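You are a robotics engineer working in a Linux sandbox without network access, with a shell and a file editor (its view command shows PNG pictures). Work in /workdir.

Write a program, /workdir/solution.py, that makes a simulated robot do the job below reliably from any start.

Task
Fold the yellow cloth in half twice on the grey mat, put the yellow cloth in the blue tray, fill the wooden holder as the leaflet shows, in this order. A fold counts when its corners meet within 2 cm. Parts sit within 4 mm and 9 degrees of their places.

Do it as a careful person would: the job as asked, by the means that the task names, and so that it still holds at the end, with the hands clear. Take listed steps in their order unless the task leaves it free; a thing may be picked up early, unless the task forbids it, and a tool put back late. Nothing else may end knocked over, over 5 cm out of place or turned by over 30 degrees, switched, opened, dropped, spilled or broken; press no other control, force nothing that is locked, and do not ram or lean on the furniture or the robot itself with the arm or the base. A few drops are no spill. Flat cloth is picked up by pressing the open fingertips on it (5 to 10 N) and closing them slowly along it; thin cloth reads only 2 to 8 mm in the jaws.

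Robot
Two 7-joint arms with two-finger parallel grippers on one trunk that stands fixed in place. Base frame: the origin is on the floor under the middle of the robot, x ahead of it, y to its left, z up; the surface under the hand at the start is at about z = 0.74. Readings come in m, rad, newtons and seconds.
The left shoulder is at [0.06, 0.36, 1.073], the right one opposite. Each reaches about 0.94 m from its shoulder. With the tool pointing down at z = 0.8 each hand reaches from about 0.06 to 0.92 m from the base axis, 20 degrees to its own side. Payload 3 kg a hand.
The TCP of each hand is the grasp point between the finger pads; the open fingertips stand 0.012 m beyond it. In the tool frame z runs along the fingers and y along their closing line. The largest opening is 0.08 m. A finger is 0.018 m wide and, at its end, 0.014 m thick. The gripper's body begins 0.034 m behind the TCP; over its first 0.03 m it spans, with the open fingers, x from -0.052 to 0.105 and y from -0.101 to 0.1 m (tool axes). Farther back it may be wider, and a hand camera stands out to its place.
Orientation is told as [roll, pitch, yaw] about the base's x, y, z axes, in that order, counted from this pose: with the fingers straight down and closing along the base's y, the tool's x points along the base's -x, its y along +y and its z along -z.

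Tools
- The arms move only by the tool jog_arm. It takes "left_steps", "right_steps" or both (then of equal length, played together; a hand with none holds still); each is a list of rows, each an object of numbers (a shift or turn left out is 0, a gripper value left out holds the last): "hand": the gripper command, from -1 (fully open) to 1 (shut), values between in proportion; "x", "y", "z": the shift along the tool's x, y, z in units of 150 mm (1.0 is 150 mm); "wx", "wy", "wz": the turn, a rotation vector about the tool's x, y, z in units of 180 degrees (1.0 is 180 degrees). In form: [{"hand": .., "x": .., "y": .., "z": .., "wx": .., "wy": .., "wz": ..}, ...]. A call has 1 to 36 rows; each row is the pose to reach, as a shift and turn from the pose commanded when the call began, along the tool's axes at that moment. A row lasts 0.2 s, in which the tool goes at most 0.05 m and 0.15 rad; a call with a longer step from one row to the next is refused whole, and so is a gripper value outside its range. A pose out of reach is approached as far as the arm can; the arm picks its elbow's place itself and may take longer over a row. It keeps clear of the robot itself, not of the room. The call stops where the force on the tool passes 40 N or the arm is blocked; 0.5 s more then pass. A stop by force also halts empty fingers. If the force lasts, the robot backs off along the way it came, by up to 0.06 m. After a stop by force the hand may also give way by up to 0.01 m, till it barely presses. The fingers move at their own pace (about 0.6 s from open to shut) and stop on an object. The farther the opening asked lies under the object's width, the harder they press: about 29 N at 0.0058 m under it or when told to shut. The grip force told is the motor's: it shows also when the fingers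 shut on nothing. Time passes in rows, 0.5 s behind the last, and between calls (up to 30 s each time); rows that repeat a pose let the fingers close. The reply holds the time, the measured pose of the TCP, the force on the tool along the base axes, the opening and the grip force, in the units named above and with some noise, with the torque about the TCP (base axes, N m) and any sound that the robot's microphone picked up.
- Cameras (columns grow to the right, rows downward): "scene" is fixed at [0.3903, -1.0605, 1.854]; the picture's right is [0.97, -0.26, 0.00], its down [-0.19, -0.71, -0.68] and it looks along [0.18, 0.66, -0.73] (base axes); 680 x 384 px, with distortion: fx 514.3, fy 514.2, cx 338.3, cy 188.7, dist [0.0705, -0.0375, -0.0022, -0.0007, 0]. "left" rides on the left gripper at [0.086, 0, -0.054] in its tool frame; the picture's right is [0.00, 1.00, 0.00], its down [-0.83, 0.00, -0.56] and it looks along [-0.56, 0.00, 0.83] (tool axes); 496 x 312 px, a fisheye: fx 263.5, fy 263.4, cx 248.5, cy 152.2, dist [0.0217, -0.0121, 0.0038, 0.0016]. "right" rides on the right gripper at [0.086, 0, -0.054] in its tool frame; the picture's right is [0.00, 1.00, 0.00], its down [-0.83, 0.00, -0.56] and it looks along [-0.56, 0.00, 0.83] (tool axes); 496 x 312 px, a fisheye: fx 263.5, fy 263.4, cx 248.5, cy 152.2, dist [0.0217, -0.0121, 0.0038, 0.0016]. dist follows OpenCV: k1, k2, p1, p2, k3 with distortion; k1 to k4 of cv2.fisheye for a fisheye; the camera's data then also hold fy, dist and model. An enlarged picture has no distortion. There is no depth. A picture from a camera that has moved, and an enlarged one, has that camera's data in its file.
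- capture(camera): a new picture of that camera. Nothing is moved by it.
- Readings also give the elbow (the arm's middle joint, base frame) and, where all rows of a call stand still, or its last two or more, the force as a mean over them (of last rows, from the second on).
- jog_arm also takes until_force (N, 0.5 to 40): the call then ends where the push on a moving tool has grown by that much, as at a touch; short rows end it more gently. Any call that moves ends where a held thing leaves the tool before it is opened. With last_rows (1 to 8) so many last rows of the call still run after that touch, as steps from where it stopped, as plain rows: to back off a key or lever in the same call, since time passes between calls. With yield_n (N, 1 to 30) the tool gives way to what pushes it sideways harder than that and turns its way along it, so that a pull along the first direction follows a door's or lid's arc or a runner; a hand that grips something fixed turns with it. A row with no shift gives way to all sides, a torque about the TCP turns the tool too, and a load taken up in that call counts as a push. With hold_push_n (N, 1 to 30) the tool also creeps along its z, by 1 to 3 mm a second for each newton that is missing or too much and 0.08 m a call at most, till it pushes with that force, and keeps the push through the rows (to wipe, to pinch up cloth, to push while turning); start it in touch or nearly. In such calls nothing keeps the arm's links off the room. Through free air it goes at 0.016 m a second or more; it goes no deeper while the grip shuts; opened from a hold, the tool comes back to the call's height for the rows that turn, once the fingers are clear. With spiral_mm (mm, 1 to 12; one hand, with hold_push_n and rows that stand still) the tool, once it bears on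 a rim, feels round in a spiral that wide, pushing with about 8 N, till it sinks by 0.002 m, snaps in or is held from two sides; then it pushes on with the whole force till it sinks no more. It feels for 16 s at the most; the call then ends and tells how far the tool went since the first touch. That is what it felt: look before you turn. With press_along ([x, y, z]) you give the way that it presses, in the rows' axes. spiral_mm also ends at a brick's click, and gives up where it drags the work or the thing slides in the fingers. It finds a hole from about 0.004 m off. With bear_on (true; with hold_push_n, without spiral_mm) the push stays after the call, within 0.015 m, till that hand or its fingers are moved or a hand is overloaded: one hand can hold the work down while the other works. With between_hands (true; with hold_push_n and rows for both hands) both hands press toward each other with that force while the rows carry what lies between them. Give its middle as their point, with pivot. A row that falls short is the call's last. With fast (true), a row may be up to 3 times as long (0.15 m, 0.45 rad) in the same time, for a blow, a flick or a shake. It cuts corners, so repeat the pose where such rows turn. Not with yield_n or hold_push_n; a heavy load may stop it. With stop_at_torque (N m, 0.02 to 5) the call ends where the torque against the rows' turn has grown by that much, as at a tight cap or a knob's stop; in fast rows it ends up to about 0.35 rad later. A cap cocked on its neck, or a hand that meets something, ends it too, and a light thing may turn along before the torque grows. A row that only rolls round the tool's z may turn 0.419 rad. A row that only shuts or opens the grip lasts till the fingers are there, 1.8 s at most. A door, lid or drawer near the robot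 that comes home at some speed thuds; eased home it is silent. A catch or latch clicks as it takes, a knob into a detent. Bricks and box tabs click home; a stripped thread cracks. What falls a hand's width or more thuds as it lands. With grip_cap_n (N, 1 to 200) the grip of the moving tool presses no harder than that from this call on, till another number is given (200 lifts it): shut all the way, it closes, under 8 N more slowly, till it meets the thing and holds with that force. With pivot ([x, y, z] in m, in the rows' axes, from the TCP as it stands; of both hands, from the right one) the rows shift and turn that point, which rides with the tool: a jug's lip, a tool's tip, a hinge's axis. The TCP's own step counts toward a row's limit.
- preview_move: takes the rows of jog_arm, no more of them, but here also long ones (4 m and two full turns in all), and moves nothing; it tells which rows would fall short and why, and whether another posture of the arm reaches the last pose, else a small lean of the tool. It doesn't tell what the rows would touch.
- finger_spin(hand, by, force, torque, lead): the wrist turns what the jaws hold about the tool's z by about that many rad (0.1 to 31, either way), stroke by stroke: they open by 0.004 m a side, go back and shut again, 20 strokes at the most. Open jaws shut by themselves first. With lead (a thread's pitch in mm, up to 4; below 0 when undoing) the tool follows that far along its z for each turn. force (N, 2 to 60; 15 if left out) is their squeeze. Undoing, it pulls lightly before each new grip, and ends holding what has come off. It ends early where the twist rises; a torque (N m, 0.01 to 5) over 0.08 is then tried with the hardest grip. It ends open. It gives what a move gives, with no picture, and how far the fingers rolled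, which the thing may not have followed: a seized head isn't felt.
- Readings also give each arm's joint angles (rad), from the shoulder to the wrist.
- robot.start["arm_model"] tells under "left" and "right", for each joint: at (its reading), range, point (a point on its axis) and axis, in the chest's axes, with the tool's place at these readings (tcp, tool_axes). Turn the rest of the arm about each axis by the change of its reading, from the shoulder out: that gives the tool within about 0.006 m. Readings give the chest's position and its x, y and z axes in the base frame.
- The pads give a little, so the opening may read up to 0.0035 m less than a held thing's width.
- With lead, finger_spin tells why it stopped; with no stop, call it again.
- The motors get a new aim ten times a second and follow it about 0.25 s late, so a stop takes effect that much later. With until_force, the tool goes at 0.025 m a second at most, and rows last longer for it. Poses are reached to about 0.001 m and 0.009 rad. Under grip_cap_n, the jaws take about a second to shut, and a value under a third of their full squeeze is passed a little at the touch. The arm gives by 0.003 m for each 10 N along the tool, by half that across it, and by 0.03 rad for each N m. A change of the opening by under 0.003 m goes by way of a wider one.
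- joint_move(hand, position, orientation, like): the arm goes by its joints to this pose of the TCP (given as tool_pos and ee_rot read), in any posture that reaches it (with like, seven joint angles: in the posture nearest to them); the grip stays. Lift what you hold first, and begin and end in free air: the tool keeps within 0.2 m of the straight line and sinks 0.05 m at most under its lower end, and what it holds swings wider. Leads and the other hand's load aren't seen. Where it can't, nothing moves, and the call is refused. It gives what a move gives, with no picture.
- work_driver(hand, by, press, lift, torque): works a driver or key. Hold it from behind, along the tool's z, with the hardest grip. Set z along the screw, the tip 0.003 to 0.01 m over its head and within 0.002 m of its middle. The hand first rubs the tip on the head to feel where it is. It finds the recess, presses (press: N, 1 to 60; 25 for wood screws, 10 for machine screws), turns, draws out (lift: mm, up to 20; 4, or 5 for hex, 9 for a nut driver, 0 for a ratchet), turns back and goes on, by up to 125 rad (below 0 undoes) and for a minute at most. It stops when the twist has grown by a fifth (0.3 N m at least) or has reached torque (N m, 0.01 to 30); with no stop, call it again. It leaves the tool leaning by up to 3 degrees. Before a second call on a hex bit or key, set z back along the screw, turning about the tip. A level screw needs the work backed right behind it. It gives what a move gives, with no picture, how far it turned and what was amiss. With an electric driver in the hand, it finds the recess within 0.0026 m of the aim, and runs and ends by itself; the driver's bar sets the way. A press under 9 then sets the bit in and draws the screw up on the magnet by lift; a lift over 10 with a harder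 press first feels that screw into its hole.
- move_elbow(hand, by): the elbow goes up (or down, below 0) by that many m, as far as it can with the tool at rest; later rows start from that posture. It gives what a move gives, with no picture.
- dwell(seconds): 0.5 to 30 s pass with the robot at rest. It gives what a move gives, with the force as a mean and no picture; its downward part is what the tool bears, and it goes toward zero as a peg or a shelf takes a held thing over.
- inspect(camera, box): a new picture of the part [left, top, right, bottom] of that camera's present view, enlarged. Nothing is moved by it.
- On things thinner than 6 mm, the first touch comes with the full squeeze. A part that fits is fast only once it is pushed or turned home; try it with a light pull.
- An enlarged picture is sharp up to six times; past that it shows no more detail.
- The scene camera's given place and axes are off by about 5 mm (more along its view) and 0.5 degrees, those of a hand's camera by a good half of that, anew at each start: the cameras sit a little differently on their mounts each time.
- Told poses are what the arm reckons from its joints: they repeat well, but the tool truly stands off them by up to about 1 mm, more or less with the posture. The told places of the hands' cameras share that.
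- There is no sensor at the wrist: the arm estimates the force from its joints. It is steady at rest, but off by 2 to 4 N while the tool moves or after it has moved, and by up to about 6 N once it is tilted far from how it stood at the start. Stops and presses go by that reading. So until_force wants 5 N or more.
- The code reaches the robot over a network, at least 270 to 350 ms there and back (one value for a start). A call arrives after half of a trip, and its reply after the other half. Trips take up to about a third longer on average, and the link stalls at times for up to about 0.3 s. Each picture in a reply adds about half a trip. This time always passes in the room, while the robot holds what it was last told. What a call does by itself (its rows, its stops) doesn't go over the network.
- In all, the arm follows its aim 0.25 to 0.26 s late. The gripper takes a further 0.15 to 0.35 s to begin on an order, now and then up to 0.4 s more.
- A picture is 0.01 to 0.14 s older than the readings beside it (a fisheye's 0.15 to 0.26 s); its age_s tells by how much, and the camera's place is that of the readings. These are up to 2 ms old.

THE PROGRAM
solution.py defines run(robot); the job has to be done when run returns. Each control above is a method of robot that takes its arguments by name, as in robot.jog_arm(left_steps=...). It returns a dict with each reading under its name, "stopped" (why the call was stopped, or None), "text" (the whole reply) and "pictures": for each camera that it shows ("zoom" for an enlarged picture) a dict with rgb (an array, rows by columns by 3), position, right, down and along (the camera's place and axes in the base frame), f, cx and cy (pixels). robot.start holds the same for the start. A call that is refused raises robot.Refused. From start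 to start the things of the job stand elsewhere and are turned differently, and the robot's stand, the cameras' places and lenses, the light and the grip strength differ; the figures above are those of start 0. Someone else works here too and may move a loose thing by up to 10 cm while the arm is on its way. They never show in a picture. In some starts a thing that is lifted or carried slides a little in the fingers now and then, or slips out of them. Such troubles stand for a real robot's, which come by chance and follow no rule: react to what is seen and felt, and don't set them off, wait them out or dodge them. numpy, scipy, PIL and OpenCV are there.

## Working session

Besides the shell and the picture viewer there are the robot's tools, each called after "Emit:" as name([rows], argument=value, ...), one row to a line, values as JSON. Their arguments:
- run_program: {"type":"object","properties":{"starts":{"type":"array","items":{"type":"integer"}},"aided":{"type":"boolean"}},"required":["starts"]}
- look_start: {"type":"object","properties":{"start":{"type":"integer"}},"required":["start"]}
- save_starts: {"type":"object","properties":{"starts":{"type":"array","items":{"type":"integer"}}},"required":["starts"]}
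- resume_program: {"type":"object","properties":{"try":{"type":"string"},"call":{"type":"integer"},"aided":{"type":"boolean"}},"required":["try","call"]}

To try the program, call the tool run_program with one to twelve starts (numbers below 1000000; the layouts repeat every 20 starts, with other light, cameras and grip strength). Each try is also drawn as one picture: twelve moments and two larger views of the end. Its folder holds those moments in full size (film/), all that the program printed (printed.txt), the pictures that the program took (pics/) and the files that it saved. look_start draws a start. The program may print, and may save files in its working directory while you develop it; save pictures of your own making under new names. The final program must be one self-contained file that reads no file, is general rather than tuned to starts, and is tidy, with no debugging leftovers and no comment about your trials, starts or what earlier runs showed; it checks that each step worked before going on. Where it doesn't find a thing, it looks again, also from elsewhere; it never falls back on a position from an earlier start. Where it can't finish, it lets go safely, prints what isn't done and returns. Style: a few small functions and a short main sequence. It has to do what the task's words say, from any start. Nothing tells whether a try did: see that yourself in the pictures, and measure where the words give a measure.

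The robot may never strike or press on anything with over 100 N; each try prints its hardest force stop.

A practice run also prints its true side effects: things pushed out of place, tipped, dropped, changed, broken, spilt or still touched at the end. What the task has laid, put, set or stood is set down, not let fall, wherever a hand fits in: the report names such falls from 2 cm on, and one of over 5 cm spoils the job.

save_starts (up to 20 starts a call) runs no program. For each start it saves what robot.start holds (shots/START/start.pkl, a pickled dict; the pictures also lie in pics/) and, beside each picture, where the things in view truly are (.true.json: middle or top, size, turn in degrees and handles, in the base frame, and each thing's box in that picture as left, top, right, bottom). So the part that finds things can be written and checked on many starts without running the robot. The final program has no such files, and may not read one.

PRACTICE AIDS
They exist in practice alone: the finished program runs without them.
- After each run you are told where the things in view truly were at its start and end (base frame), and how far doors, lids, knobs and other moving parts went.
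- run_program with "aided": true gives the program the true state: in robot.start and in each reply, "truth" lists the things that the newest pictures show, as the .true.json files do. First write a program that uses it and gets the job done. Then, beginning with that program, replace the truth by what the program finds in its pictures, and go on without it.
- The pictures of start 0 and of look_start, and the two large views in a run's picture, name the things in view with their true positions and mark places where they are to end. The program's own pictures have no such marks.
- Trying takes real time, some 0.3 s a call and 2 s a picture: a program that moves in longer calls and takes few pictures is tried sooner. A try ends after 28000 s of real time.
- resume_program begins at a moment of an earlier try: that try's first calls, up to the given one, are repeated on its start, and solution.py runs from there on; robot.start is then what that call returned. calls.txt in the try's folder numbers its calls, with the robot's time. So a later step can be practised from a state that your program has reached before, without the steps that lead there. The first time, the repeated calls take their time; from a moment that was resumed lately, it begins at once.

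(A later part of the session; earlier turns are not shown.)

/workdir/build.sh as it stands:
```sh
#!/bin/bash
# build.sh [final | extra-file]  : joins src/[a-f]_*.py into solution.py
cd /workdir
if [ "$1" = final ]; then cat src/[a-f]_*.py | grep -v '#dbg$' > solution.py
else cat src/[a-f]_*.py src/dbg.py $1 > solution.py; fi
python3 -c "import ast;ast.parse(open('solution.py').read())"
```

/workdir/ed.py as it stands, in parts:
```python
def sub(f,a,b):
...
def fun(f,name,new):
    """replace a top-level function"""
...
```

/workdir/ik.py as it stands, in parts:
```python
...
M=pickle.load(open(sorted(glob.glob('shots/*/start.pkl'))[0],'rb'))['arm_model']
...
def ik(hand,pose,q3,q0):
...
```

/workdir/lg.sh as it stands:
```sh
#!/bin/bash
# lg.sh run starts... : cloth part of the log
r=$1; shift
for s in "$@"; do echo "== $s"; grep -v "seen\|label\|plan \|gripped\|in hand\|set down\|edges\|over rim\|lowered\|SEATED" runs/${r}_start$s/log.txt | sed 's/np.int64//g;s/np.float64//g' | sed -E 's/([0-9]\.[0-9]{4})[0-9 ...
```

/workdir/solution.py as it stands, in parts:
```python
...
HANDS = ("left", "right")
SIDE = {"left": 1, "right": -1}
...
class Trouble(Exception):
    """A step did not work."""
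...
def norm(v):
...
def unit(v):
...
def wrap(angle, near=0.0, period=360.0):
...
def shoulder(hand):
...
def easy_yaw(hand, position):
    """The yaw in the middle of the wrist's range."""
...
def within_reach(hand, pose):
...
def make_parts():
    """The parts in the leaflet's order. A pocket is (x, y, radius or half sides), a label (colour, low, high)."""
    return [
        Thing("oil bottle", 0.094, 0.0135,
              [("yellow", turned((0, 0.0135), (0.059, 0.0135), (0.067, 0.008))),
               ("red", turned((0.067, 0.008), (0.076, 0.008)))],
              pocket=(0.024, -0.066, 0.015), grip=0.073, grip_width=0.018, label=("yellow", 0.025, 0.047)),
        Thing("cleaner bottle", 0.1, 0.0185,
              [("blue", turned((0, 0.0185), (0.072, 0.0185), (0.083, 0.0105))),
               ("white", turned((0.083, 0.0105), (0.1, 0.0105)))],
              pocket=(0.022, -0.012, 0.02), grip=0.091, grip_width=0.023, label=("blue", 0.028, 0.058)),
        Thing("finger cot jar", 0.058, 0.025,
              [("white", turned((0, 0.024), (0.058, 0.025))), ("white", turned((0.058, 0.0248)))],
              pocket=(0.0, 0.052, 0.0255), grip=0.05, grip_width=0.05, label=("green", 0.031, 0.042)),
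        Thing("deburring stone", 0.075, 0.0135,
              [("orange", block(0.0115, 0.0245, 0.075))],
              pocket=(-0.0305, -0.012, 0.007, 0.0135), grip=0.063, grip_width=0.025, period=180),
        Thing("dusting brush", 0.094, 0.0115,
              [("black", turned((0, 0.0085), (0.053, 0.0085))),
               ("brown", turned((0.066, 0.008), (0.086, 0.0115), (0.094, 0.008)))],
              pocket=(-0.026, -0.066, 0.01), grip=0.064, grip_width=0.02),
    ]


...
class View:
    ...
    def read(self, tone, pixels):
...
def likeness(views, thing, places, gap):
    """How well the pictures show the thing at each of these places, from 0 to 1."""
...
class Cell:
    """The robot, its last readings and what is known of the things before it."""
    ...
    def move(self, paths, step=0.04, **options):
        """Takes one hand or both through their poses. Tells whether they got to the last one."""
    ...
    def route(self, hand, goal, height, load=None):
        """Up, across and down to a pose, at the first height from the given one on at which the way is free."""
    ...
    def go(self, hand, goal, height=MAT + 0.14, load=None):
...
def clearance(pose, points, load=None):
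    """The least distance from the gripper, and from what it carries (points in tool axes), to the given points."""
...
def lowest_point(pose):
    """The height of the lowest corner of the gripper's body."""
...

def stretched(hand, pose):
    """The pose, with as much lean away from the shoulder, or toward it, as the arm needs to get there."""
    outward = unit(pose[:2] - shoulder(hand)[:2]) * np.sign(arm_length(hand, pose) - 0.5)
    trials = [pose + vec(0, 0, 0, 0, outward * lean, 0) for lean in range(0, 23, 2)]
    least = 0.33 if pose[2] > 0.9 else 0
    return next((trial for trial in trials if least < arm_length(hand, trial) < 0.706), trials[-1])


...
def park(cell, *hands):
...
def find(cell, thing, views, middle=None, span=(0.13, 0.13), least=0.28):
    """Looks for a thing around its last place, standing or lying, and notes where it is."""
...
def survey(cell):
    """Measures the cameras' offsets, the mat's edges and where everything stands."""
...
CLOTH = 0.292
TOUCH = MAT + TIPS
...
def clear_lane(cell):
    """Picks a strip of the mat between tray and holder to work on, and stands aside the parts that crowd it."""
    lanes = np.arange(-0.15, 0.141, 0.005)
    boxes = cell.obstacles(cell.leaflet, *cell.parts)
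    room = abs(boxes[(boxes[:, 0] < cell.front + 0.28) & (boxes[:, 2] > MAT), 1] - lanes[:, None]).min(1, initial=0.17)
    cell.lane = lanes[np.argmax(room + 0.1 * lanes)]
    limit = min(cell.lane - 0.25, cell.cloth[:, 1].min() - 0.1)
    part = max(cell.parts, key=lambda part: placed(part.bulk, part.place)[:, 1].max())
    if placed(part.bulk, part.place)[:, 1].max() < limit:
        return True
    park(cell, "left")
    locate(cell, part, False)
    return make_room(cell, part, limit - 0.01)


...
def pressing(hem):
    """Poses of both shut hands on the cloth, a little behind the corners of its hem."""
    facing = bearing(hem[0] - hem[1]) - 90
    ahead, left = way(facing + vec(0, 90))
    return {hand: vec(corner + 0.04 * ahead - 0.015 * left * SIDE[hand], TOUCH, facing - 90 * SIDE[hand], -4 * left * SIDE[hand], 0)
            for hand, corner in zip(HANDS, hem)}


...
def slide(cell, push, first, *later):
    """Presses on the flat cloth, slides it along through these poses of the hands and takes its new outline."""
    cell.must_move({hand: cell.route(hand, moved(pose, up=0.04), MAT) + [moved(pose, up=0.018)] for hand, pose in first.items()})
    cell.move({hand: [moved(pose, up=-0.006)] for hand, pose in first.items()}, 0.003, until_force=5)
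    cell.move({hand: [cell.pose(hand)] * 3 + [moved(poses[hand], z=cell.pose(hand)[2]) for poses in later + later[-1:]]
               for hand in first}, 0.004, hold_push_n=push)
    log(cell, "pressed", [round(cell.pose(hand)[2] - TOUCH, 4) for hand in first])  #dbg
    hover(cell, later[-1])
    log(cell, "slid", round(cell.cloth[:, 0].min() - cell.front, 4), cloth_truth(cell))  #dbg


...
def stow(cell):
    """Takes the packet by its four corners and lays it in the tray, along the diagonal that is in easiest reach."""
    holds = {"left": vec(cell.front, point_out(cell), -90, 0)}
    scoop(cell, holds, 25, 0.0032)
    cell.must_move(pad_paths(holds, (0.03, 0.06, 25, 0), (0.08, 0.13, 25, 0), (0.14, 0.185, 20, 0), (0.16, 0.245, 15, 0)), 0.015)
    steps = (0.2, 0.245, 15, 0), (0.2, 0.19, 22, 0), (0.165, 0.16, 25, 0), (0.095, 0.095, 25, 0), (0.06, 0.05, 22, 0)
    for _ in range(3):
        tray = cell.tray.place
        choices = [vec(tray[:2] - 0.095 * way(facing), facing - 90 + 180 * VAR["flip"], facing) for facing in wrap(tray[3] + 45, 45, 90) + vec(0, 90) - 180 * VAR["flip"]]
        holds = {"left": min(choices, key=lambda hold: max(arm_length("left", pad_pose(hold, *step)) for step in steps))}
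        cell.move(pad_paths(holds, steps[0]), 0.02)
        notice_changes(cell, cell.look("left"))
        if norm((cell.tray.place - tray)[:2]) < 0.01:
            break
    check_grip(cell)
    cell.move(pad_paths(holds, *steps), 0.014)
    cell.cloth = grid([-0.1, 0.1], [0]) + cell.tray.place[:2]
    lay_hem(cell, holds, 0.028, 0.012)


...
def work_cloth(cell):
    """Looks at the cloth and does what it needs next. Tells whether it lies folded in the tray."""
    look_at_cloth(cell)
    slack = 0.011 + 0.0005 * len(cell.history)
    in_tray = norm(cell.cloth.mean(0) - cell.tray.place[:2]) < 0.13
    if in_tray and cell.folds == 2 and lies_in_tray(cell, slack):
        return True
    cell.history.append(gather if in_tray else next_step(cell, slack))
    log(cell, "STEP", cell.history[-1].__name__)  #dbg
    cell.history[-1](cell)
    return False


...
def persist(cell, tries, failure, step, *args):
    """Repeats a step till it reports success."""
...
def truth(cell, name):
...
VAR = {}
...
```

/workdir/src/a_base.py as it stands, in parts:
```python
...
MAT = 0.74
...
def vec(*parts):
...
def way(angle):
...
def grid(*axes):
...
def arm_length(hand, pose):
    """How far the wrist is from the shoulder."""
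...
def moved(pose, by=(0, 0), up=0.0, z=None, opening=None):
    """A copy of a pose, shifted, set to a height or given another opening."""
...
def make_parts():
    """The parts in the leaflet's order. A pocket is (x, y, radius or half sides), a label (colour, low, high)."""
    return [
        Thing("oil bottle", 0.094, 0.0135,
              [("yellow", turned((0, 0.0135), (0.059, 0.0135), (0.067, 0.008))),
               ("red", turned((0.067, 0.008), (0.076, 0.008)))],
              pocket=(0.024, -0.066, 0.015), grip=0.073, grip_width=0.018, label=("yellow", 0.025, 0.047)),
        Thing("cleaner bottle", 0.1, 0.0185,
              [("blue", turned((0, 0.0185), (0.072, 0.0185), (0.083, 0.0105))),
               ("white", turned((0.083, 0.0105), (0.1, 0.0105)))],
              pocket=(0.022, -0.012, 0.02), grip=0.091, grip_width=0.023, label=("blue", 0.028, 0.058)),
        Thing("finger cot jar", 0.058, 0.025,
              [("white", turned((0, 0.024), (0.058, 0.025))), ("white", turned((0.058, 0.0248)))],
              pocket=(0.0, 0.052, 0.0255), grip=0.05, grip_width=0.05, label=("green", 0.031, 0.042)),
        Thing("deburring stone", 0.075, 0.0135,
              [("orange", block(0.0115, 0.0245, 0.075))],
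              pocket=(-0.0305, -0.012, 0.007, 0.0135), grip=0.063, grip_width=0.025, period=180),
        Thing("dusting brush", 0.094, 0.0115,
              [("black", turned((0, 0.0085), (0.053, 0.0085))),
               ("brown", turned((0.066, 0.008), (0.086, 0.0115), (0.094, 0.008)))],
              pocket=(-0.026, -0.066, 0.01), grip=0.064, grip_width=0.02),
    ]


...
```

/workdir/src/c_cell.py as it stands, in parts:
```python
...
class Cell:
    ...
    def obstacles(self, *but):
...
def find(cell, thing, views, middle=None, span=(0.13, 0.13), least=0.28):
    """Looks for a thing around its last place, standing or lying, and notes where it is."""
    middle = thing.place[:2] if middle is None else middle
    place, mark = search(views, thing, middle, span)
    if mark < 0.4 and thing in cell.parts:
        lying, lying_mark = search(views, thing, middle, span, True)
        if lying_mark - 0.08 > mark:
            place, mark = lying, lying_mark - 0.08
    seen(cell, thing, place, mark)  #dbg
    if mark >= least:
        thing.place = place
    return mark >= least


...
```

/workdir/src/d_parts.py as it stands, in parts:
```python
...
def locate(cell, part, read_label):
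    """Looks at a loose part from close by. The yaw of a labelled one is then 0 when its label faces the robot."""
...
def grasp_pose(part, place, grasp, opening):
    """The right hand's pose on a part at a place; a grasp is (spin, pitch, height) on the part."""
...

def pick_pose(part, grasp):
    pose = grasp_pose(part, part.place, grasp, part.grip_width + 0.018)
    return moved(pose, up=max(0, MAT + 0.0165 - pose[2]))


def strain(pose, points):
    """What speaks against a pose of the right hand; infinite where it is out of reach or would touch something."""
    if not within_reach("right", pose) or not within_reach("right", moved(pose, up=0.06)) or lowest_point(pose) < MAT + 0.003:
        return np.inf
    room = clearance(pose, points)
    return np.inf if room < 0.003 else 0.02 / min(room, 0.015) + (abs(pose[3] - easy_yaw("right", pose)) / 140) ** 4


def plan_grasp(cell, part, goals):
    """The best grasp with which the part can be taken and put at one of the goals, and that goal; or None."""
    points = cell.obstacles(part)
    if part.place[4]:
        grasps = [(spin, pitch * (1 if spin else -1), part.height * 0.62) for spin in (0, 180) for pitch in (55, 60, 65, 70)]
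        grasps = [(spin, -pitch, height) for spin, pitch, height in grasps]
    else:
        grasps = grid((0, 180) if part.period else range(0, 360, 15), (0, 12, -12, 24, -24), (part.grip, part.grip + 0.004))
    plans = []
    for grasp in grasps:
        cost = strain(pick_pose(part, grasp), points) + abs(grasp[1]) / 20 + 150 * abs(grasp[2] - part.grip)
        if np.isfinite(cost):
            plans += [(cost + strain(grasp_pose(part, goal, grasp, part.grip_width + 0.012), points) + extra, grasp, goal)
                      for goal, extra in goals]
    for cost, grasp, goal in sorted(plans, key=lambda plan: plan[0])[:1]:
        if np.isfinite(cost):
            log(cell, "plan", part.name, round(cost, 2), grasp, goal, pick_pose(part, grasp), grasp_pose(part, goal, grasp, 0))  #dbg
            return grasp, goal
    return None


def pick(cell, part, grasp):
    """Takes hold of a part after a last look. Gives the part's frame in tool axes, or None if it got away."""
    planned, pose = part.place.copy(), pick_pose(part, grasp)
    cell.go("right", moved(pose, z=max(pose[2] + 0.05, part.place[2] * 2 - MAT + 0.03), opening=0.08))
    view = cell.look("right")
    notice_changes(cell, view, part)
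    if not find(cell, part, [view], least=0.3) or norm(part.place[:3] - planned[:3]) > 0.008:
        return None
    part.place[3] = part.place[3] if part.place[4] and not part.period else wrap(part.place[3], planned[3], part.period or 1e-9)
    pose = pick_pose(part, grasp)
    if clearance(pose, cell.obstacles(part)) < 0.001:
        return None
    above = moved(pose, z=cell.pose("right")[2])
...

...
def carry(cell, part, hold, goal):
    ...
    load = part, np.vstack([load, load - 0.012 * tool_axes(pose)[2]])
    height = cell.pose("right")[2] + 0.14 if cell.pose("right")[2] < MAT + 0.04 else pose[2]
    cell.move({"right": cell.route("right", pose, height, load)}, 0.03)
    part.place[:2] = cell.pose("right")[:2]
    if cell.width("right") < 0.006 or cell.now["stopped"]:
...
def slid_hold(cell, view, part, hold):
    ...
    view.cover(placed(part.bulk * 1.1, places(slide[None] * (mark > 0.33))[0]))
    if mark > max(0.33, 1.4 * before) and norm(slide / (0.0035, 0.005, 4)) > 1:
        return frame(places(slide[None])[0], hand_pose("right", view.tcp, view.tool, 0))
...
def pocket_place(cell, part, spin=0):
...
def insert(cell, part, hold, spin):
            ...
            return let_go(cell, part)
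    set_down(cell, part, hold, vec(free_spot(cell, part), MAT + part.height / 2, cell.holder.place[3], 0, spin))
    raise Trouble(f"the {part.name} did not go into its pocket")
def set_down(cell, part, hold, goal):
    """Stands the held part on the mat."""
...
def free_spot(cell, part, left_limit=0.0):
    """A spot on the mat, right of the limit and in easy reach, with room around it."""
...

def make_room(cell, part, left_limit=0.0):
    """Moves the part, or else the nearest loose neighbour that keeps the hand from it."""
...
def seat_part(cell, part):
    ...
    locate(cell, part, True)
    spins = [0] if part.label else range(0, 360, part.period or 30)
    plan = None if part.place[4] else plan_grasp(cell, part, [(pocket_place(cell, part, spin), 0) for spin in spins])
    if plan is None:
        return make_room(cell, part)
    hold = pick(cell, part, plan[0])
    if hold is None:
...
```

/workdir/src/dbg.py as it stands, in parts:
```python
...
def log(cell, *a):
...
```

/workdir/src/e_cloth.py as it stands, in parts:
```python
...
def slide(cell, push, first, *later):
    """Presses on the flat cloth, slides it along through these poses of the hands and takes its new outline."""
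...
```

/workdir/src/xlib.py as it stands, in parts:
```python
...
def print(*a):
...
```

View /workdir/v/a.png

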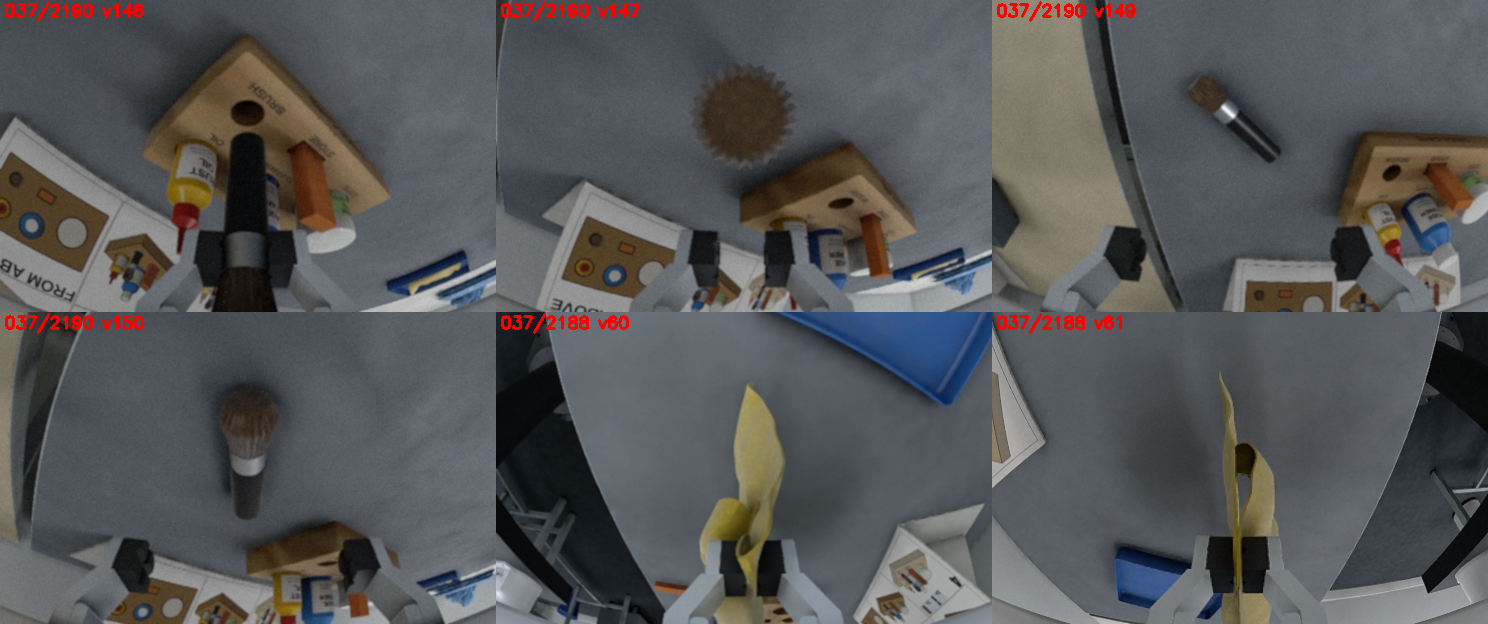

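```bash
cd /workdir && cat ik.py | head -50; cat > p1.py <<'E'
from ed import *
sub('a','grip=0.073,','grips=[0.078],'); sub('a','grip=0.091,','grips=[0.095],'); sub('a','grip=0.05,','grips=[0.05, 0.054],')
sub('a','grip=0.063,','grips=[0.063, 0.067, 0.071],'); sub('a','grip=0.064,','grips=[0.064, 0.068],')
sub('c','if mark < 0.4 and thing in cell.parts:','if mark < (0.65 if thing.period else 0.4) and thing in cell.parts:')
sub('d','if mark > max(0.33, 1.4 * before) and','if mark > max(0.33 if slide[1] > 0.008 else 0.5, 1.4 * before) and')
fun('d','plan_grasp','''
def plan_grasp(cell, part, goals, *but):
    """The best grasp with which the part can be taken and put at one of the goals, and that goal; or None."""
    points = cell.obstacles(part, *but)
    if part.place[4]:
        grasps = [(spin, pitch * (-1 if spin else 1), part.height * 0.6) for spin in (0, 180) for pitch in (50, 55, 60, 70)]
    else:
        grasps = grid((0, 180) if part.period else range(0, 360, 15), (0, 12, -12, 24, -24), part.grips)
    plans = []
    for grasp in grasps:
        cost = strain(pick_pose(part, grasp), points) + abs(grasp[1]) / 20 + 150 * grasp[2]
        if np.isfinite(cost):
            plans += [(cost + strain(grasp_pose(part, goal, grasp, held_width(part, grasp) + 0.012), points) + extra, grasp, goal)
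                      for goal, extra in goals]
    for cost, grasp, goal in sorted(plans, key=lambda plan: plan[0])[:1]:
        if np.isfinite(cost):
            log(cell, "plan", part.name, round(cost, 2), grasp, goal, pick_pose(part, grasp), grasp_pose(part, goal, grasp, 0))  #dbg
            return grasp, goal
    return None
''')
fun('d','pick_pose','''
def held_width(part, grasp):
    return part.grip_width if grasp[2] in part.grips else 2 * part.radius


def pick_pose(part, grasp):
    pose = grasp_pose(part, part.place, grasp, held_width(part, grasp) + 0.018)
    return moved(pose, up=max(0, MAT + 0.0165 - pose[2]))
''')
E
PYTHONPATH=. python3 p1.py; grep -n "\.grip\b\|grip_width" src/*.py | cut -c1-170
```

```text
from lv import *
from scipy.optimize import least_squares
M=pickle.load(open(sorted(glob.glob('shots/*/start.pkl'))[0],'rb'))['arm_model']
def fk(hand,q):
    m=M[hand]; J=[dict(at=a,point=p,axis=x) for a,p,x in zip(m['at'],m['point'],m['axis'])]
    R=np.eye(3); t=np.zeros(3); el=None
    for i,(j,a) in enumerate(zip(J,q)):
        if i==3: el=R@np.array(j['point'])+t
        r=Rotation.from_rotvec(np.array(j['axis'])*(a-j['at'])).as_matrix(); p=np.array(j['point']); t=t+R@(p-r@p); R=R@r
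    return R@np.array(m['tcp'])+t+(0,0,1.073),R@np.array(m['tool_axes']).T,el+(0,0,1.073)
def ik(hand,pose,q3,q0):
    f=lambda q:(lambda p,R,e:vec(p-pose[:3],.3*Rotation.from_matrix(R.T@tool_axes(pose)).as_rotvec()))(*fk(hand,np.insert(q,2,q3)))
    r=least_squares(f,np.delete(q0,2)); return np.insert(r.x,2,q3)
if __name__=='__main__':
    class C: pass
    for front in (.38,.43,.48,.53,.58):
        C.front=front
        for y in (.13,.28):
            print(front,y,[ik('left',at_edge(C,-.025,y,-.02,-90,lean,.07),q3,[0,.5,0,2.3,0,-.3,-1.5])[[1,3,4,5]].round(2).tolist() for lean,q3 in ((30,0),(18,0),(18,-.6),(10,0))])
src/a_base.py:139:              pocket=(0.024, -0.066, 0.015), grips=[0.078], grip_width=0.018, label=("yellow", 0.025, 0.047)),
src/a_base.py:143:              pocket=(0.022, -0.012, 0.02), grips=[0.095], grip_width=0.023, label=("blue", 0.028, 0.058)),
src/a_base.py:146:              pocket=(0.0, 0.052, 0.0255), grips=[0.05, 0.054], grip_width=0.05, label=("green", 0.031, 0.042)),
src/a_base.py:149:              pocket=(-0.0305, -0.012, 0.007, 0.0135), grips=[0.063, 0.067, 0.071], grip_width=0.025, period=180),
src/a_base.py:153:              pocket=(-0.026, -0.066, 0.01), grips=[0.064, 0.068], grip_width=0.02),
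src/d_parts.py:56:    return part.grip_width if grasp[2] in part.grips else 2 * part.radius
src/d_parts.py:108:        cell.move({"right": [moved(pose, opening=part.grip_width - 0.012), moved(pose, opening=0), moved(pose, opening=0)]}, 0.004)
src/d_parts.py:168:    loose = moved(pose, opening=max(cell.width("right"), part.grip_width) + 0.012)
```

```bash
cd /workdir && cat > t23.py <<'E'
from ik import *
R=np.array(M['right']['range']); print(R.round(2).tolist())
for name,lean,z in (('Bpick',-40,.757),('Bset',50,.806),('Apick',22,.757),('Aset',-68,.796)):
  print(name)
  for r in (.4,.5,.6,.7):
    row=[]
    for yaw in range(-90,211,30):
        q=np.array([0,.3,0,2,0,.8,0.])
        for k in np.linspace(0,1,4): q=ik('right',vec(.06+r,-.36,z+.1,yaw*k,0,0,0),0,q)
        for k in np.linspace(0,1,8): pose=vec(.06+r,-.36,z+.1,yaw,lean*k*way(yaw),0); q=ik('right',pose,0,q)
        for k in (.05,.1): q=ik('right',moved(pose,up=-k),0,q)
        m=np.minimum(q-R[:,0],R[:,1]-q); L=arm_length('right',moved(pose,up=-.1))
        row.append(f"{yaw}:{'far' if L>.706 else f'j{m.argmin()+1} {m.min():.1f}'}")
    print(r,' '.join(row))
E
python3 t23.py
```

```text
[[-2.86, 2.86], [-1.73, 1.73], [-2.86, 2.86], [0.1, 3.04], [-2.86, 2.86], [-0.58, 3.12], [-3.65, 2.08]]
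Bpick
0.4 -90:j4 0.6 -60:j4 0.7 -30:j4 0.8 0:j4 0.9 30:j4 0.8 60:j4 0.7 90:j4 0.6 120:j4 0.5 150:j4 0.4 180:j6 -0.5 210:j7 -2.5
0.5 -90:j4 0.9 -60:j4 1.0 -30:j2 1.0 0:j2 1.0 30:j2 1.0 60:j4 1.0 90:j4 0.9 120:j4 0.7 150:j5 0.6 180:j6 -0.3 210:j7 -2.3
0.6 -90:j2 1.0 -60:j2 0.8 -30:j2 0.7 0:j2 0.7 30:j2 0.7 60:j2 0.8 90:j2 1.0 120:j2 1.0 150:j5 0.8 180:j6 -0.0 210:j7 -2.0
0.7 -90:j2 0.7 -60:j2 0.4 -30:far 0:far 30:far 60:j2 0.5 90:j2 0.7 120:j2 0.8 150:j2 0.9 180:j6 0.2 210:j7 -1.6
Bset
0.4 -90:j7 -0.7 -60:j7 -0.8 -30:j7 -0.9 0:j6 -0.7 30:j4 0.3 60:j4 0.4 90:j4 0.6 120:j4 0.8 150:j7 0.7 180:j7 0.5 210:j7 0.3
0.5 -90:j7 -0.6 -60:j7 -0.6 -30:j7 -0.7 0:j6 -0.5 30:j5 0.6 60:j4 0.7 90:j4 0.9 120:j7 0.9 150:j7 0.8 180:j7 0.5 210:j7 0.3
0.6 -90:j7 -0.4 -60:j7 -0.4 -30:j7 -0.5 0:j6 -0.2 30:j5 0.7 60:j4 1.0 90:j2 1.0 120:j2 0.8 150:j2 0.7 180:j7 0.5 210:j7 0.2
0.7 -90:j7 -0.2 -60:j7 -0.2 -30:j7 -0.3 0:j6 -0.0 30:j5 0.9 60:j2 0.9 90:j2 0.8 120:far 150:far 180:far 210:far
Apick
0.4 -90:j7 -0.5 -60:j7 -0.5 -30:j7 -0.5 0:j6 0.0 30:j4 0.5 60:j4 0.5 90:j4 0.5 120:j4 0.5 150:j4 0.6 180:j7 0.5 210:j7 0.3
0.5 -90:j7 -0.3 -60:j7 -0.1 -30:j7 -0.0 0:j6 0.2 30:j6 0.7 60:j4 0.7 90:j4 0.8 120:j4 0.9 150:j7 0.8 180:j7 0.5 210:j7 0.2
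0.6 -90:j7 -0.1 -60:j7 0.2 -30:j7 0.5 0:j6 0.4 30:j6 0.8 60:j6 1.0 90:j2 1.0 120:j2 1.0 150:j7 0.8 180:j7 0.5 210:j7 0.2
0.7 -90:j7 0.1 -60:j7 0.4 -30:j6 0.9 0:j6 0.7 30:j6 0.9 60:j2 0.9 90:j2 0.8 120:j2 0.7 150:j2 0.6 180:j7 0.5 210:j7 0.1
Aset
0.4 -90:j4 0.7 -60:j4 1.0 -30:j2 1.0 0:j2 0.9 30:j2 1.0 60:j4 1.0 90:j4 0.7 120:j4 0.5 150:j4 0.3 180:j6 -1.2 210:j7 -2.6
0.5 -90:j4 1.0 -60:j2 0.9 -30:j2 0.7 0:j2 0.6 30:j2 0.7 60:j2 0.9 90:j4 1.0 120:j4 0.7 150:j5 0.5 180:j6 -0.9 210:j7 -2.5
0.6 -90:j2 0.9 -60:j2 0.6 -30:far 0:far 30:far 60:j2 0.6 90:j2 0.9 120:j4 1.0 150:j5 0.5 180:j6 -0.7 210:j7 -2.4
0.7 -90:j2 0.6 -60:far -30:far 0:far 30:far 60:far 90:j2 0.6 120:j2 0.8 150:j5 0.6 180:j6 -0.4 210:j7 -2.2
```

```bash
cd /workdir && grep -h "edge felt" runs/03[5-7]*/log.txt | awk '{printf "%.2f ", $5}'; echo; W=200 ./lg.sh 037 2190 | awk '{t=substr($1,2)+0} t>=150 && t<=215'; grep -n "" runs/037_start2190/calls.txt | sed -n 66,84p | cut -c1-200
```

```text
0.43 0.48 0.53 0.58 0.48 0.53 0.53 0.38 0.48 0.53 0.43 0.48 0.43 0.53 0.58 0.48 0.53 0.53 0.53 0.38 0.53 0.43 0.43 0.48 0.57 0.52 0.57 0.48 0.43 0.53 0.52 0.52 0.38 0.48 
[155 v21] pressed [(0.0017), (0.0019)]
[156 v23] slid -0.012 | 367,238,-6 362,-52,-9 649,-54,14 654,226,14 top 15 open 0.96 d 280 288 406
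[164 v23] pressed [(0.0017), (0.0019)]
[165 v25] slid -0.015 | 365,237,-6 359,-51,-13 647,-55,14 652,226,14 top 14 open 0.96 d 281 288 406
[172 v25] pressed [(0.0015), (0.0019)]
[173 v25] STOP stopped in row 1 (left hand): the force on the tool passed its limit at 40 N (the readings are from after the stop); the commanded pose is now the measured one
[173 v25] TROUBLE a hand did not get to where it was sent
[184 v26] LOOK [0.296 0.3  ] 0.0836 | 364,239,-6 363,-49,-23 642,-57,14 651,224,14 top 15 open 0.96 d 281 282 407
[184 v26] STEP fold_once
[193 v26] STOP stopped in row 6 (left hand): the force on the tool passed its limit at 40 N (the readings are from after the stop); the commanded pose is now the measured one
[193 v26] pressed [(0.0021), (0.0025)]
[194 v28] slid -0.0135 | 366,241,-6 364,-48,-26 639,-59,14 651,222,14 top 15 open 0.94 d 278 281 406
[202 v28] pressed [(0.0016), (0.0019)]
[203 v30] slid -0.0135 | 366,242,-7 364,-47,-36 630,-66,14 650,214,14 top 14 open 0.93 d 271 281 406
[211 v30] pressed [(0.0017), (0.0018)]
[212 v32] slid -0.0135 | 365,242,-8 367,-47,-44 621,-72,14 648,207,14 top 15 open 0.91 d 262 280 406
[212 v32] TROUBLE the cloth's hem does not lie straight at the table's edge
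66:66 134.7 s jog_arm
67:67 135.1 s capture
68:68 135.5 s capture
69:69 138.8 s jog_arm
70:70 141.4 s jog_arm
71:71 145.8 s jog_arm
72:72 146.1 s capture
73:73 150.6 s jog_arm
74:74 153.0 s jog_arm
75:75 154.8 s jog_arm
76:76 156.4 s jog_arm
77:77 156.8 s capture
78:78 157.3 s capture
79:79 159.2 s jog_arm
80:80 161.5 s jog_arm
81:81 163.5 s jog_arm
82:82 165.2 s jog_arm
83:83 165.5 s capture
84:84 166.0 s capture
```

```bash
cd /workdir && cat > p1.py <<'E'
from ed import *
sub('a','''"""The parts in the leaflet's order. A pocket is (x, y, radius or half sides), a label (colour, low, high)."""''',
'''"""The parts in the leaflet's order. A pocket is (x, y, radius or half sides), a label (colour, low, high).

    A part is taken at one of its grips (heights) when it stands, and at its waist when it lies.
    """''')
sub('a','grips=[0.078], grip_width=0.018,','grips=[0.078], grip_width=0.018, waist=0.08,\n             ')
sub('a','grips=[0.095], grip_width=0.023,','grips=[0.095], grip_width=0.023, waist=0.064,\n             ')
sub('a','grips=[0.05, 0.054], grip_width=0.05,','grips=[0.05, 0.054], grip_width=0.05, waist=0.048,\n             ')
sub('a','grip_width=0.025, period=180','grip_width=0.025, waist=0.065,\n              period=180')
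sub('a','grip_width=0.02)','grip_width=0.02, waist=0.064)')
sub('d','''[(spin, pitch * (-1 if spin else 1), part.height * 0.6) for spin in (0, 180) for pitch in (50, 55, 60, 70)]''','''[(0, 40, part.waist), (0, 50, part.waist), (180, -68, part.waist)]''')
sub('d','return part.grip_width if grasp[2] in part.grips else 2 * part.radius','return 2 * part.radius if part.place[4] else part.grip_width')
s=open('src/d_parts.py').read().replace('held_width(part, grasp)','held_width(part)'); open('src/d_parts.py','w').write(s)
fun('d','strain','''
def strain(pose, points):
    """What speaks against a pose of the right hand; infinite where it is out of reach or would touch something."""
    bent_back = pose[4:6] @ unit(pose[:2] - shoulder("right")[:2]) > 36
    if bent_back or lowest_point(pose) < MAT + 0.003 or not all(within_reach("right", moved(pose, up=up)) for up in (0, 0.06)):
        return np.inf
    room = clearance(pose, points)
    return np.inf if room < 0.003 else 0.02 / min(room, 0.015) + (abs(pose[3] - easy_yaw("right", pose)) / 140) ** 4
''')
sub('d','''    if not find(cell, part, [view], least=0.3) or norm(part.place[:3] - planned[:3]) > 0.008:
        return None
    part.place[3] = part.place[3] if part.place[4] and not part.period else wrap(part.place[3], planned[3], part.period or 1e-9)
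''','''    if planned[4]:
        still_there = likeness([view], part, planned[None], 0.004)[0] > 0.1
    else:
        still_there = find(cell, part, [view], least=0.3) and norm(part.place[:3] - planned[:3]) < 0.008
    if not still_there:
        return None
    part.place[3] = wrap(part.place[3], planned[3], part.period) if part.period else planned[3]
''')
sub('d','''    height = cell.pose("right")[2] + 0.14 if cell.pose("right")[2] < MAT + 0.04 else pose[2]
    cell.move({"right": cell.route("right", pose, height, load)}, 0.03)
''','''    if cell.pose("right")[2] < MAT + 0.035:
        raised = moved(cell.pose("right"), up=0.16)
        cell.move({"right": [stretched("right", raised), stretched("right", vec(raised[:4], 0, 0, 0))]}, 0.03)
    cell.move({"right": cell.route("right", pose, pose[2], load)}, 0.03)
''')
fun('d','restand','''
def restand(cell, part, left_limit):
    """Stands a part upright on a free spot, turned as nearly as can be as it is to sit. Tells whether it tried."""
    period = 360 if part.label else part.period
    turns = {spin: abs(wrap(spin, 0, period)) / 40 if period and not part.place[4] else 0 for spin in range(0, 360, 30)}
    for spot in free_spots(cell, part, left_limit):
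        plan = plan_grasp(cell, part, [(vec(spot, MAT + part.height / 2, 0, 0, spin), cost) for spin, cost in turns.items()])
        if plan:
            hold = pick(cell, part, plan[0])
            if hold:
                set_down(cell, part, hold, plan[1])
            return True
    return False
''')
fun('d','free_spot','''
def free_spots(cell, part, left_limit=0.0):
    """The three best spots on the mat: right of the limit, in easy reach and with room around them."""
    spots = grid(cell.front + np.arange(0.06, 0.33, 0.01), np.arange(cell.right_end + 0.06, 0, 0.01))
    room = cKDTree(np.vstack([cell.obstacles(part)[:, :2], cell.cloth])).query(spots)[0] - part.radius
    inland = np.minimum(spots[:, 0] - cell.front, spots[:, 1] - cell.right_end)
    excess = np.maximum(spots[:, 1] + part.radius - left_limit, norm(spots - shoulder("right")[:2]) - 0.76).clip(0)
    marks = room.clip(max=0.06) + 0.2 * inland.clip(max=0.11) - 0.05 * norm(spots - part.place[:2]) - 9 * excess
    for _ in range(3):
        best = spots[marks.argmax()]
        marks -= norm(spots - best) < 0.06
        yield best
''')
sub('d','vec(free_spot(cell, part),','vec(next(free_spots(cell, part)),')
fun('d','make_room','''
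def make_room(cell, part, goals=(), left_limit=0.0):
    """Moves a loose part that blocks this one's way to its goals, else the part itself, else a neighbour."""
    loose = sorted((other for other in cell.parts if not other.seated), key=lambda other: norm((other.place - part.place)[:2]))
    for other in [other for other in loose[1:] if goals and plan_grasp(cell, part, goals, other)] + loose[:3]:
        if other is not part:
            locate(cell, other, False)
        if restand(cell, other, left_limit):
            return
    raise Trouble(f"the hand cannot get at the {part.name}")
''')
sub('d','''    spins = [0] if part.label else range(0, 360, part.period or 30)
    plan = None if part.place[4] else plan_grasp(cell, part, [(pocket_place(cell, part, spin), 0) for spin in spins])
    if plan is None:
        return make_room(cell, part)
''','''    spins = [] if part.place[4] else [0] if part.label else range(0, 360, part.period or 30)
    goals = [(pocket_place(cell, part, spin), 0) for spin in spins]
    plan = plan_grasp(cell, part, goals)
    if plan is None:
        return make_room(cell, part, goals)
''')
sub('e','limit = min(cell.lane - 0.25, cell.cloth[:, 1].min() - 0.1)','limit = min(cell.lane - CLOTH / 2, cell.cloth[:, 1].min() + 0.01) - 0.135')
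sub('e','return make_room(cell, part, limit - 0.01)','return make_room(cell, part, left_limit=limit - 0.02)')
sub('e','''    cell.history.append(gather if''','''    if not clear_lane(cell):
        return False
    cell.history.append(gather if''')
sub('e',''' facing - 90 + 180 * VAR["flip"], facing) for facing in wrap(tray[3] + 45, 45, 90) + vec(0, 90) - 180 * VAR["flip"]]''',''' facing - 90, facing) for facing in wrap(tray[3] + 45, 45, 90) + vec(0, 90)]''')
sub('c','''def stretched(hand, pose):''','''def stretched(hand, pose, least=0.0):''')
sub('c','''    least = 0.33 if pose[2] > 0.9 else 0
''','''    least = 0.33 if pose[2] > 0.9 else least
''')
sub('e','''    return {hand: vec(corner + 0.04 * ahead - 0.015 * left * SIDE[hand], TOUCH, facing - 90 * SIDE[hand], -4 * left * SIDE[hand], 0)
            for hand, corner in zip(HANDS, hem)}''','''    poses = {hand: vec(corner + 0.04 * ahead - 0.015 * left * SIDE[hand], TOUCH, facing - 90 * SIDE[hand], -4 * left * SIDE[hand], 0)
             for hand, corner in zip(HANDS, hem)}
    return {hand: stretched(hand, pose, 0.34) for hand, pose in poses.items()}''')
sub('e','''[round(cell.pose(hand)[2] - TOUCH, 4) for hand in first])''','''[round(cell.pose(hand)[2] - TOUCH, 4) for hand in first], cell.now["left_joint angles"])''')
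E
PYTHONPATH=. python3 p1.py
cat > x8.py <<'E'

def topple(cell, part, rng):
    locate(cell, part, False)
    if part.place[4]: return
    pts = cell.obstacles(part); tree = cKDTree(np.vstack([pts[:, :2], cell.cloth])); c = []
    for a in rng.permutation(np.arange(0, 360, 15)):
        d = way(a); end = part.place[:2] + 0.13 * d
        if end[0] < cell.front + .03 or end[1] < cell.right_end + .05 or tree.query(np.linspace(part.place[:2], end, 8))[0].min() < .03: continue
        p0 = vec(part.place[:2] - (part.radius + .02) * d, MAT + min(part.height, .08), wrap(a, 45, 180), 0, 0, .006); p1 = moved(p0, .07 * d)
        if min(clearance(p, pts) for p in np.linspace(p0, p1, 5)) > .005 and within_reach("right", p0) and within_reach("right", p1):
            cell.go("right", p0); cell.move({"right": [p1]}, .015); cell.move({"right": [moved(p1, up=.1)]})
            locate(cell, part, False); log(cell, "TOPPLED", part.name, a, truth(cell, part.name)); return

def run(robot):
    rng = np.random.default_rng(int(robot.start["pictures"]["left"]["rgb"].astype(int).sum()))
    cell = Cell(robot); survey(cell); park(cell, "left")
    for k in rng.permutation(5)[:4]:
        part = cell.parts[k]
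        def step(cell):
            locate(cell, part, False)
            if not part.place[4]: log(cell, "STANDS", part.name, truth(cell, part.name)); return True
            make_room(cell, part)
        try:
            topple(cell, part, rng)
            if part.place[4]: persist(cell, 4, "up", step)
        except Trouble as t: log(cell, "FAILED", part.name, t, truth(cell, part.name))
E
./build.sh x8.py && python3 -m pyflakes solution.py 2>&1 | head
```

```text
python3.13: No module named pyflakes
```

Emit:
run_program(starts=[2192,2193,2194,2195,2202,2210], aided=true)

```text
start 2192: the program ran to its end; ended at 276 s after 148 calls; force stops 0; side effects: none; picture: runs/041_start2192/film.png
truly, at the start (base frame, m): yellow cloth middle [0.711, 0.052, 0.759], its own corners [[0.722, 0.07, 0.743], [0.762, 0.008, 0.741], [0.62, -0.003, 0.741], [0.635, 0.169, 0.742]], 27% lying open; grey mat top [0.83, -0.005, 0.74], turned -90.0 degrees; cloth tray top [0.773, 0.286, 0.744], turned -117.0 degrees; finger cot jar middle [0.751, -0.512, 0.769], turned -23.0 degrees; cleaner bottle middle [0.692, -0.118, 0.79], turned -15.0 degrees; oil bottle middle [0.53, -0.118, 0.787], turned -54.0 degrees; dusting brush middle [0.63, -0.419, 0.787], turned -73.0 degrees; deburring stone middle [0.709, -0.173, 0.777], turned -43.0 degrees; wooden holder middle [0.755, -0.335, 0.754], turned -90.0 degrees; blue tray middle [0.773, 0.286, 0.754], turned -117.0 degrees
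truly, at the end (base frame, m): yellow cloth middle [0.711, 0.052, 0.759], its own corners [[0.722, 0.07, 0.743], [0.762, 0.008, 0.741], [0.62, -0.003, 0.741], [0.635, 0.169, 0.742]], 27% lying open; grey mat top [0.83, -0.005, 0.74], turned -90.0 degrees; cloth tray top [0.773, 0.286, 0.744], turned -117.0 degrees; finger cot jar middle [0.694, -0.511, 0.769], turned -22.0 degrees; cleaner bottle middle [0.675, -0.104, 0.79], turned -15.0 degrees; oil bottle middle [0.585, -0.164, 0.787], turned 100.0 degrees; dusting brush middle [0.597, -0.383, 0.787], turned -146.0 degrees; deburring stone middle [0.678, -0.206, 0.746], turned -43.0 degrees; wooden holder middle [0.755, -0.335, 0.754], turned -90.0 degrees; leaflet middle [0.995, -0.211, 0.873], turned -72.0 degrees

start 2193: the program ran to its end; ended at 352 s after 194 calls; force stops 0; side effects: none; picture: runs/041_start2193/film.png
truly, at the start (base frame, m): yellow cloth middle [0.697, 0.046, 0.755], its own corners [[0.72, 0.073, 0.741], [0.754, 0.01, 0.741], [0.593, -0.029, 0.741], [0.623, 0.179, 0.741]], 35% lying open; grey mat top [0.88, 0.045, 0.74], turned -90.0 degrees; cloth tray top [0.738, 0.366, 0.744], turned -68.0 degrees; finger cot jar middle [0.614, -0.264, 0.769], turned 45.0 degrees; cleaner bottle middle [0.683, -0.125, 0.79], turned 150.0 degrees; oil bottle middle [0.623, -0.447, 0.787], turned 80.0 degrees; dusting brush middle [0.69, -0.34, 0.787], turned -122.0 degrees; deburring stone middle [0.694, -0.272, 0.777], turned -91.0 degrees; blue tray middle [0.738, 0.366, 0.754], turned -68.0 degrees; wooden holder middle [0.805, -0.285, 0.754], turned -90.0 degrees
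truly, at the end (base frame, m): yellow cloth middle [0.697, 0.046, 0.755], its own corners [[0.72, 0.073, 0.741], [0.754, 0.01, 0.741], [0.593, -0.029, 0.741], [0.623, 0.179, 0.741]], 35% lying open; grey mat top [0.88, 0.045, 0.74], turned -90.0 degrees; cloth tray top [0.738, 0.366, 0.744], turned -68.0 degrees; finger cot jar middle [0.599, -0.207, 0.769], turned 46.0 degrees; cleaner bottle middle [0.75, -0.128, 0.759], turned 87.0 degrees; oil bottle middle [0.637, -0.47, 0.787], turned 14.0 degrees; dusting brush middle [0.701, -0.392, 0.75], turned -166.0 degrees; deburring stone middle [0.675, -0.275, 0.777], turned -93.0 degrees; wooden holder middle [0.805, -0.285, 0.754], turned -90.0 degrees; leaflet middle [1.011, -0.351, 0.873], turned -99.0 degrees

start 2194: the program ran to its end; ended at 206 s after 105 calls; force stops 0; side effects: none; picture: runs/041_start2194/film.png
truly, at the start (base frame, m): yellow cloth middle [0.652, 0.016, 0.756], its own corners [[0.652, 0.034, 0.741], [0.718, 0.004, 0.741], [0.604, -0.085, 0.741], [0.513, 0.068, 0.742]], 29% lying open; grey mat top [0.78, -0.005, 0.74], turned -90.0 degrees; cloth tray top [0.613, 0.374, 0.744], turned -119.0 degrees; finger cot jar middle [0.672, -0.162, 0.769], turned 56.0 degrees; cleaner bottle middle [0.592, -0.477, 0.79], turned -169.0 degrees; oil bottle middle [0.543, -0.37, 0.787], turned -104.0 degrees; dusting brush middle [0.599, -0.278, 0.787], turned -119.0 degrees; deburring stone middle [0.494, -0.225, 0.777], turned -92.0 degrees; wooden holder middle [0.705, -0.335, 0.754], turned -90.0 degrees; leaflet middle [0.885, -0.303, 0.873], turned -90.0 degrees; blue tray middle [0.613, 0.374, 0.754], turned -119.0 degrees
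truly, at the end (base frame, m): yellow cloth middle [0.652, 0.016, 0.756], its own corners [[0.652, 0.034, 0.741], [0.718, 0.004, 0.741], [0.604, -0.085, 0.741], [0.513, 0.068, 0.742]], 29% lying open; grey mat top [0.78, -0.005, 0.74], turned -90.0 degrees; cloth tray top [0.613, 0.374, 0.744], turned -119.0 degrees; finger cot jar middle [0.621, -0.133, 0.769], turned 56.0 degrees; cleaner bottle middle [0.661, -0.518, 0.79], turned 117.0 degrees; oil bottle middle [0.543, -0.37, 0.787], turned -104.0 degrees; dusting brush middle [0.562, -0.271, 0.787], turned 36.0 degrees; deburring stone middle [0.566, -0.184, 0.752], turned -80.0 degrees; wooden holder middle [0.705, -0.335, 0.754], turned -90.0 degrees; leaflet middle [0.885, -0.303, 0.873], turned -90.0 degrees; blue tray middle [0.613, 0.374, 0.754], turned -119.0 degrees; thickness head middle [0.76, -0.93, 0.815], turned -90.0 degrees
Trying again: the deburring stone slipped

start 2195: the program ran to its end; ended at 506 s after 271 calls; force stops 0; side effects: none; picture: runs/041_start2195/film.png
truly, at the start (base frame, m): yellow cloth middle [0.681, 0.092, 0.758], its own corners [[0.69, 0.122, 0.741], [0.765, 0.071, 0.741], [0.619, -0.011, 0.741], [0.578, 0.2, 0.742]], 32% lying open; grey mat top [0.83, 0.045, 0.74], turned -90.0 degrees; cloth tray top [0.727, 0.331, 0.744], turned -121.0 degrees; finger cot jar middle [0.65, -0.524, 0.769], turned 171.0 degrees; cleaner bottle middle [0.683, -0.083, 0.79], turned -46.0 degrees; oil bottle middle [0.541, -0.344, 0.787], turned -150.0 degrees; dusting brush middle [0.525, -0.208, 0.787], turned -92.0 degrees; deburring stone middle [0.555, -0.129, 0.777], turned -72.0 degrees; blue tray middle [0.727, 0.331, 0.754], turned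 -121.0 degrees; wooden holder middle [0.755, -0.285, 0.754], turned -90.0 degrees
truly, at the end (base frame, m): yellow cloth middle [0.681, 0.092, 0.758], its own corners [[0.69, 0.122, 0.741], [0.765, 0.071, 0.741], [0.619, -0.011, 0.741], [0.578, 0.2, 0.742]], 32% lying open; grey mat top [0.83, 0.045, 0.74], turned -90.0 degrees; cloth tray top [0.727, 0.331, 0.744], turned -121.0 degrees; finger cot jar middle [0.65, -0.524, 0.769], turned 171.0 degrees; cleaner bottle middle [0.687, -0.048, 0.79], turned 57.0 degrees; oil bottle middle [0.574, -0.295, 0.754], turned 147.0 degrees; dusting brush middle [0.713, -0.132, 0.75], turned -78.0 degrees; deburring stone middle [0.556, -0.179, 0.752], turned 160.0 degrees; wooden holder middle [0.755, -0.285, 0.754], turned -90.0 degrees; leaflet middle [0.964, -0.256, 0.873], turned -81.0 degrees; blue tray middle [0.727, 0.331, 0.754], turned -121.0 degrees

start 2202: the program ran to its end; ended at 381 s after 207 calls; force stops 0; side effects: none; picture: runs/041_start2202/film.png
truly, at the start (base frame, m): yellow cloth middle [0.775, 0.117, 0.758], its own corners [[0.789, 0.141, 0.745], [0.832, 0.084, 0.741], [0.676, 0.083, 0.741], [0.699, 0.249, 0.742]], 34% lying open; grey mat top [0.93, 0.095, 0.74], turned -90.0 degrees; cloth tray top [0.784, 0.411, 0.744], turned -67.0 degrees; finger cot jar middle [0.678, -0.413, 0.769], turned 155.0 degrees; cleaner bottle middle [0.667, -0.159, 0.79], turned 149.0 degrees; oil bottle middle [0.81, -0.373, 0.787], turned -108.0 degrees; dusting brush middle [0.653, -0.237, 0.787], turned -105.0 degrees; deburring stone middle [0.745, -0.16, 0.777], turned -38.0 degrees; blue tray middle [0.784, 0.411, 0.754], turned -67.0 degrees
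truly, at the end (base frame, m): yellow cloth middle [0.775, 0.117, 0.758], its own corners [[0.789, 0.141, 0.745], [0.832, 0.084, 0.741], [0.676, 0.083, 0.741], [0.699, 0.249, 0.742]], 34% lying open; grey mat top [0.93, 0.095, 0.74], turned -90.0 degrees; cloth tray top [0.784, 0.411, 0.744], turned -67.0 degrees; finger cot jar middle [0.734, -0.433, 0.769], turned 162.0 degrees; cleaner bottle middle [0.704, -0.085, 0.79], turned 33.0 degrees; oil bottle middle [0.852, -0.414, 0.754], turned -135.0 degrees; dusting brush middle [0.641, -0.183, 0.75], turned -165.0 degrees; deburring stone middle [0.726, -0.174, 0.777], turned 60.0 degrees; wooden holder middle [0.855, -0.235, 0.754], turned -90.0 degrees; leaflet middle [1.071, -0.17, 0.873], turned -76.0 degrees

start 2210: the program ran to its end; ended at 383 s after 214 calls; force stops 0; side effects: none; picture: runs/041_start2210/film.png
truly, at the start (base frame, m): yellow cloth middle [0.545, 0.014, 0.757], its own corners [[0.543, 0.035, 0.741], [0.598, 0.002, 0.741], [0.456, -0.066, 0.741], [0.435, 0.106, 0.741]], 31% lying open; grey mat top [0.73, 0.045, 0.74], turned -90.0 degrees; cloth tray top [0.653, 0.371, 0.744], turned -89.0 degrees; finger cot jar middle [0.489, -0.409, 0.769], turned -170.0 degrees; cleaner bottle middle [0.465, -0.264, 0.79], turned -43.0 degrees; oil bottle middle [0.421, -0.466, 0.787], turned 9.0 degrees; dusting brush middle [0.538, -0.341, 0.787], turned -114.0 degrees; deburring stone middle [0.567, -0.164, 0.777], turned -81.0 degrees; wooden holder middle [0.655, -0.285, 0.754], turned -90.0 degrees; blue tray middle [0.653, 0.371, 0.754], turned -89.0 degrees
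truly, at the end (base frame, m): yellow cloth middle [0.545, 0.014, 0.757], its own corners [[0.543, 0.035, 0.741], [0.598, 0.002, 0.741], [0.456, -0.066, 0.741], [0.435, 0.106, 0.741]], 31% lying open; grey mat top [0.73, 0.045, 0.74], turned -90.0 degrees; cloth tray top [0.653, 0.371, 0.744], turned -89.0 degrees; finger cot jar middle [0.472, -0.416, 0.769], turned -169.0 degrees; cleaner bottle middle [0.484, -0.199, 0.759], turned -16.0 degrees; oil bottle middle [0.551, -0.497, 0.787], turned -45.0 degrees; dusting brush middle [0.569, -0.387, 0.75], turned -145.0 degrees; deburring stone middle [0.57, -0.115, 0.777], turned -89.0 degrees; wooden holder middle [0.655, -0.285, 0.754], turned -90.0 degrees; blue tray middle [0.653, 0.371, 0.754], turned -89.0 degrees
```

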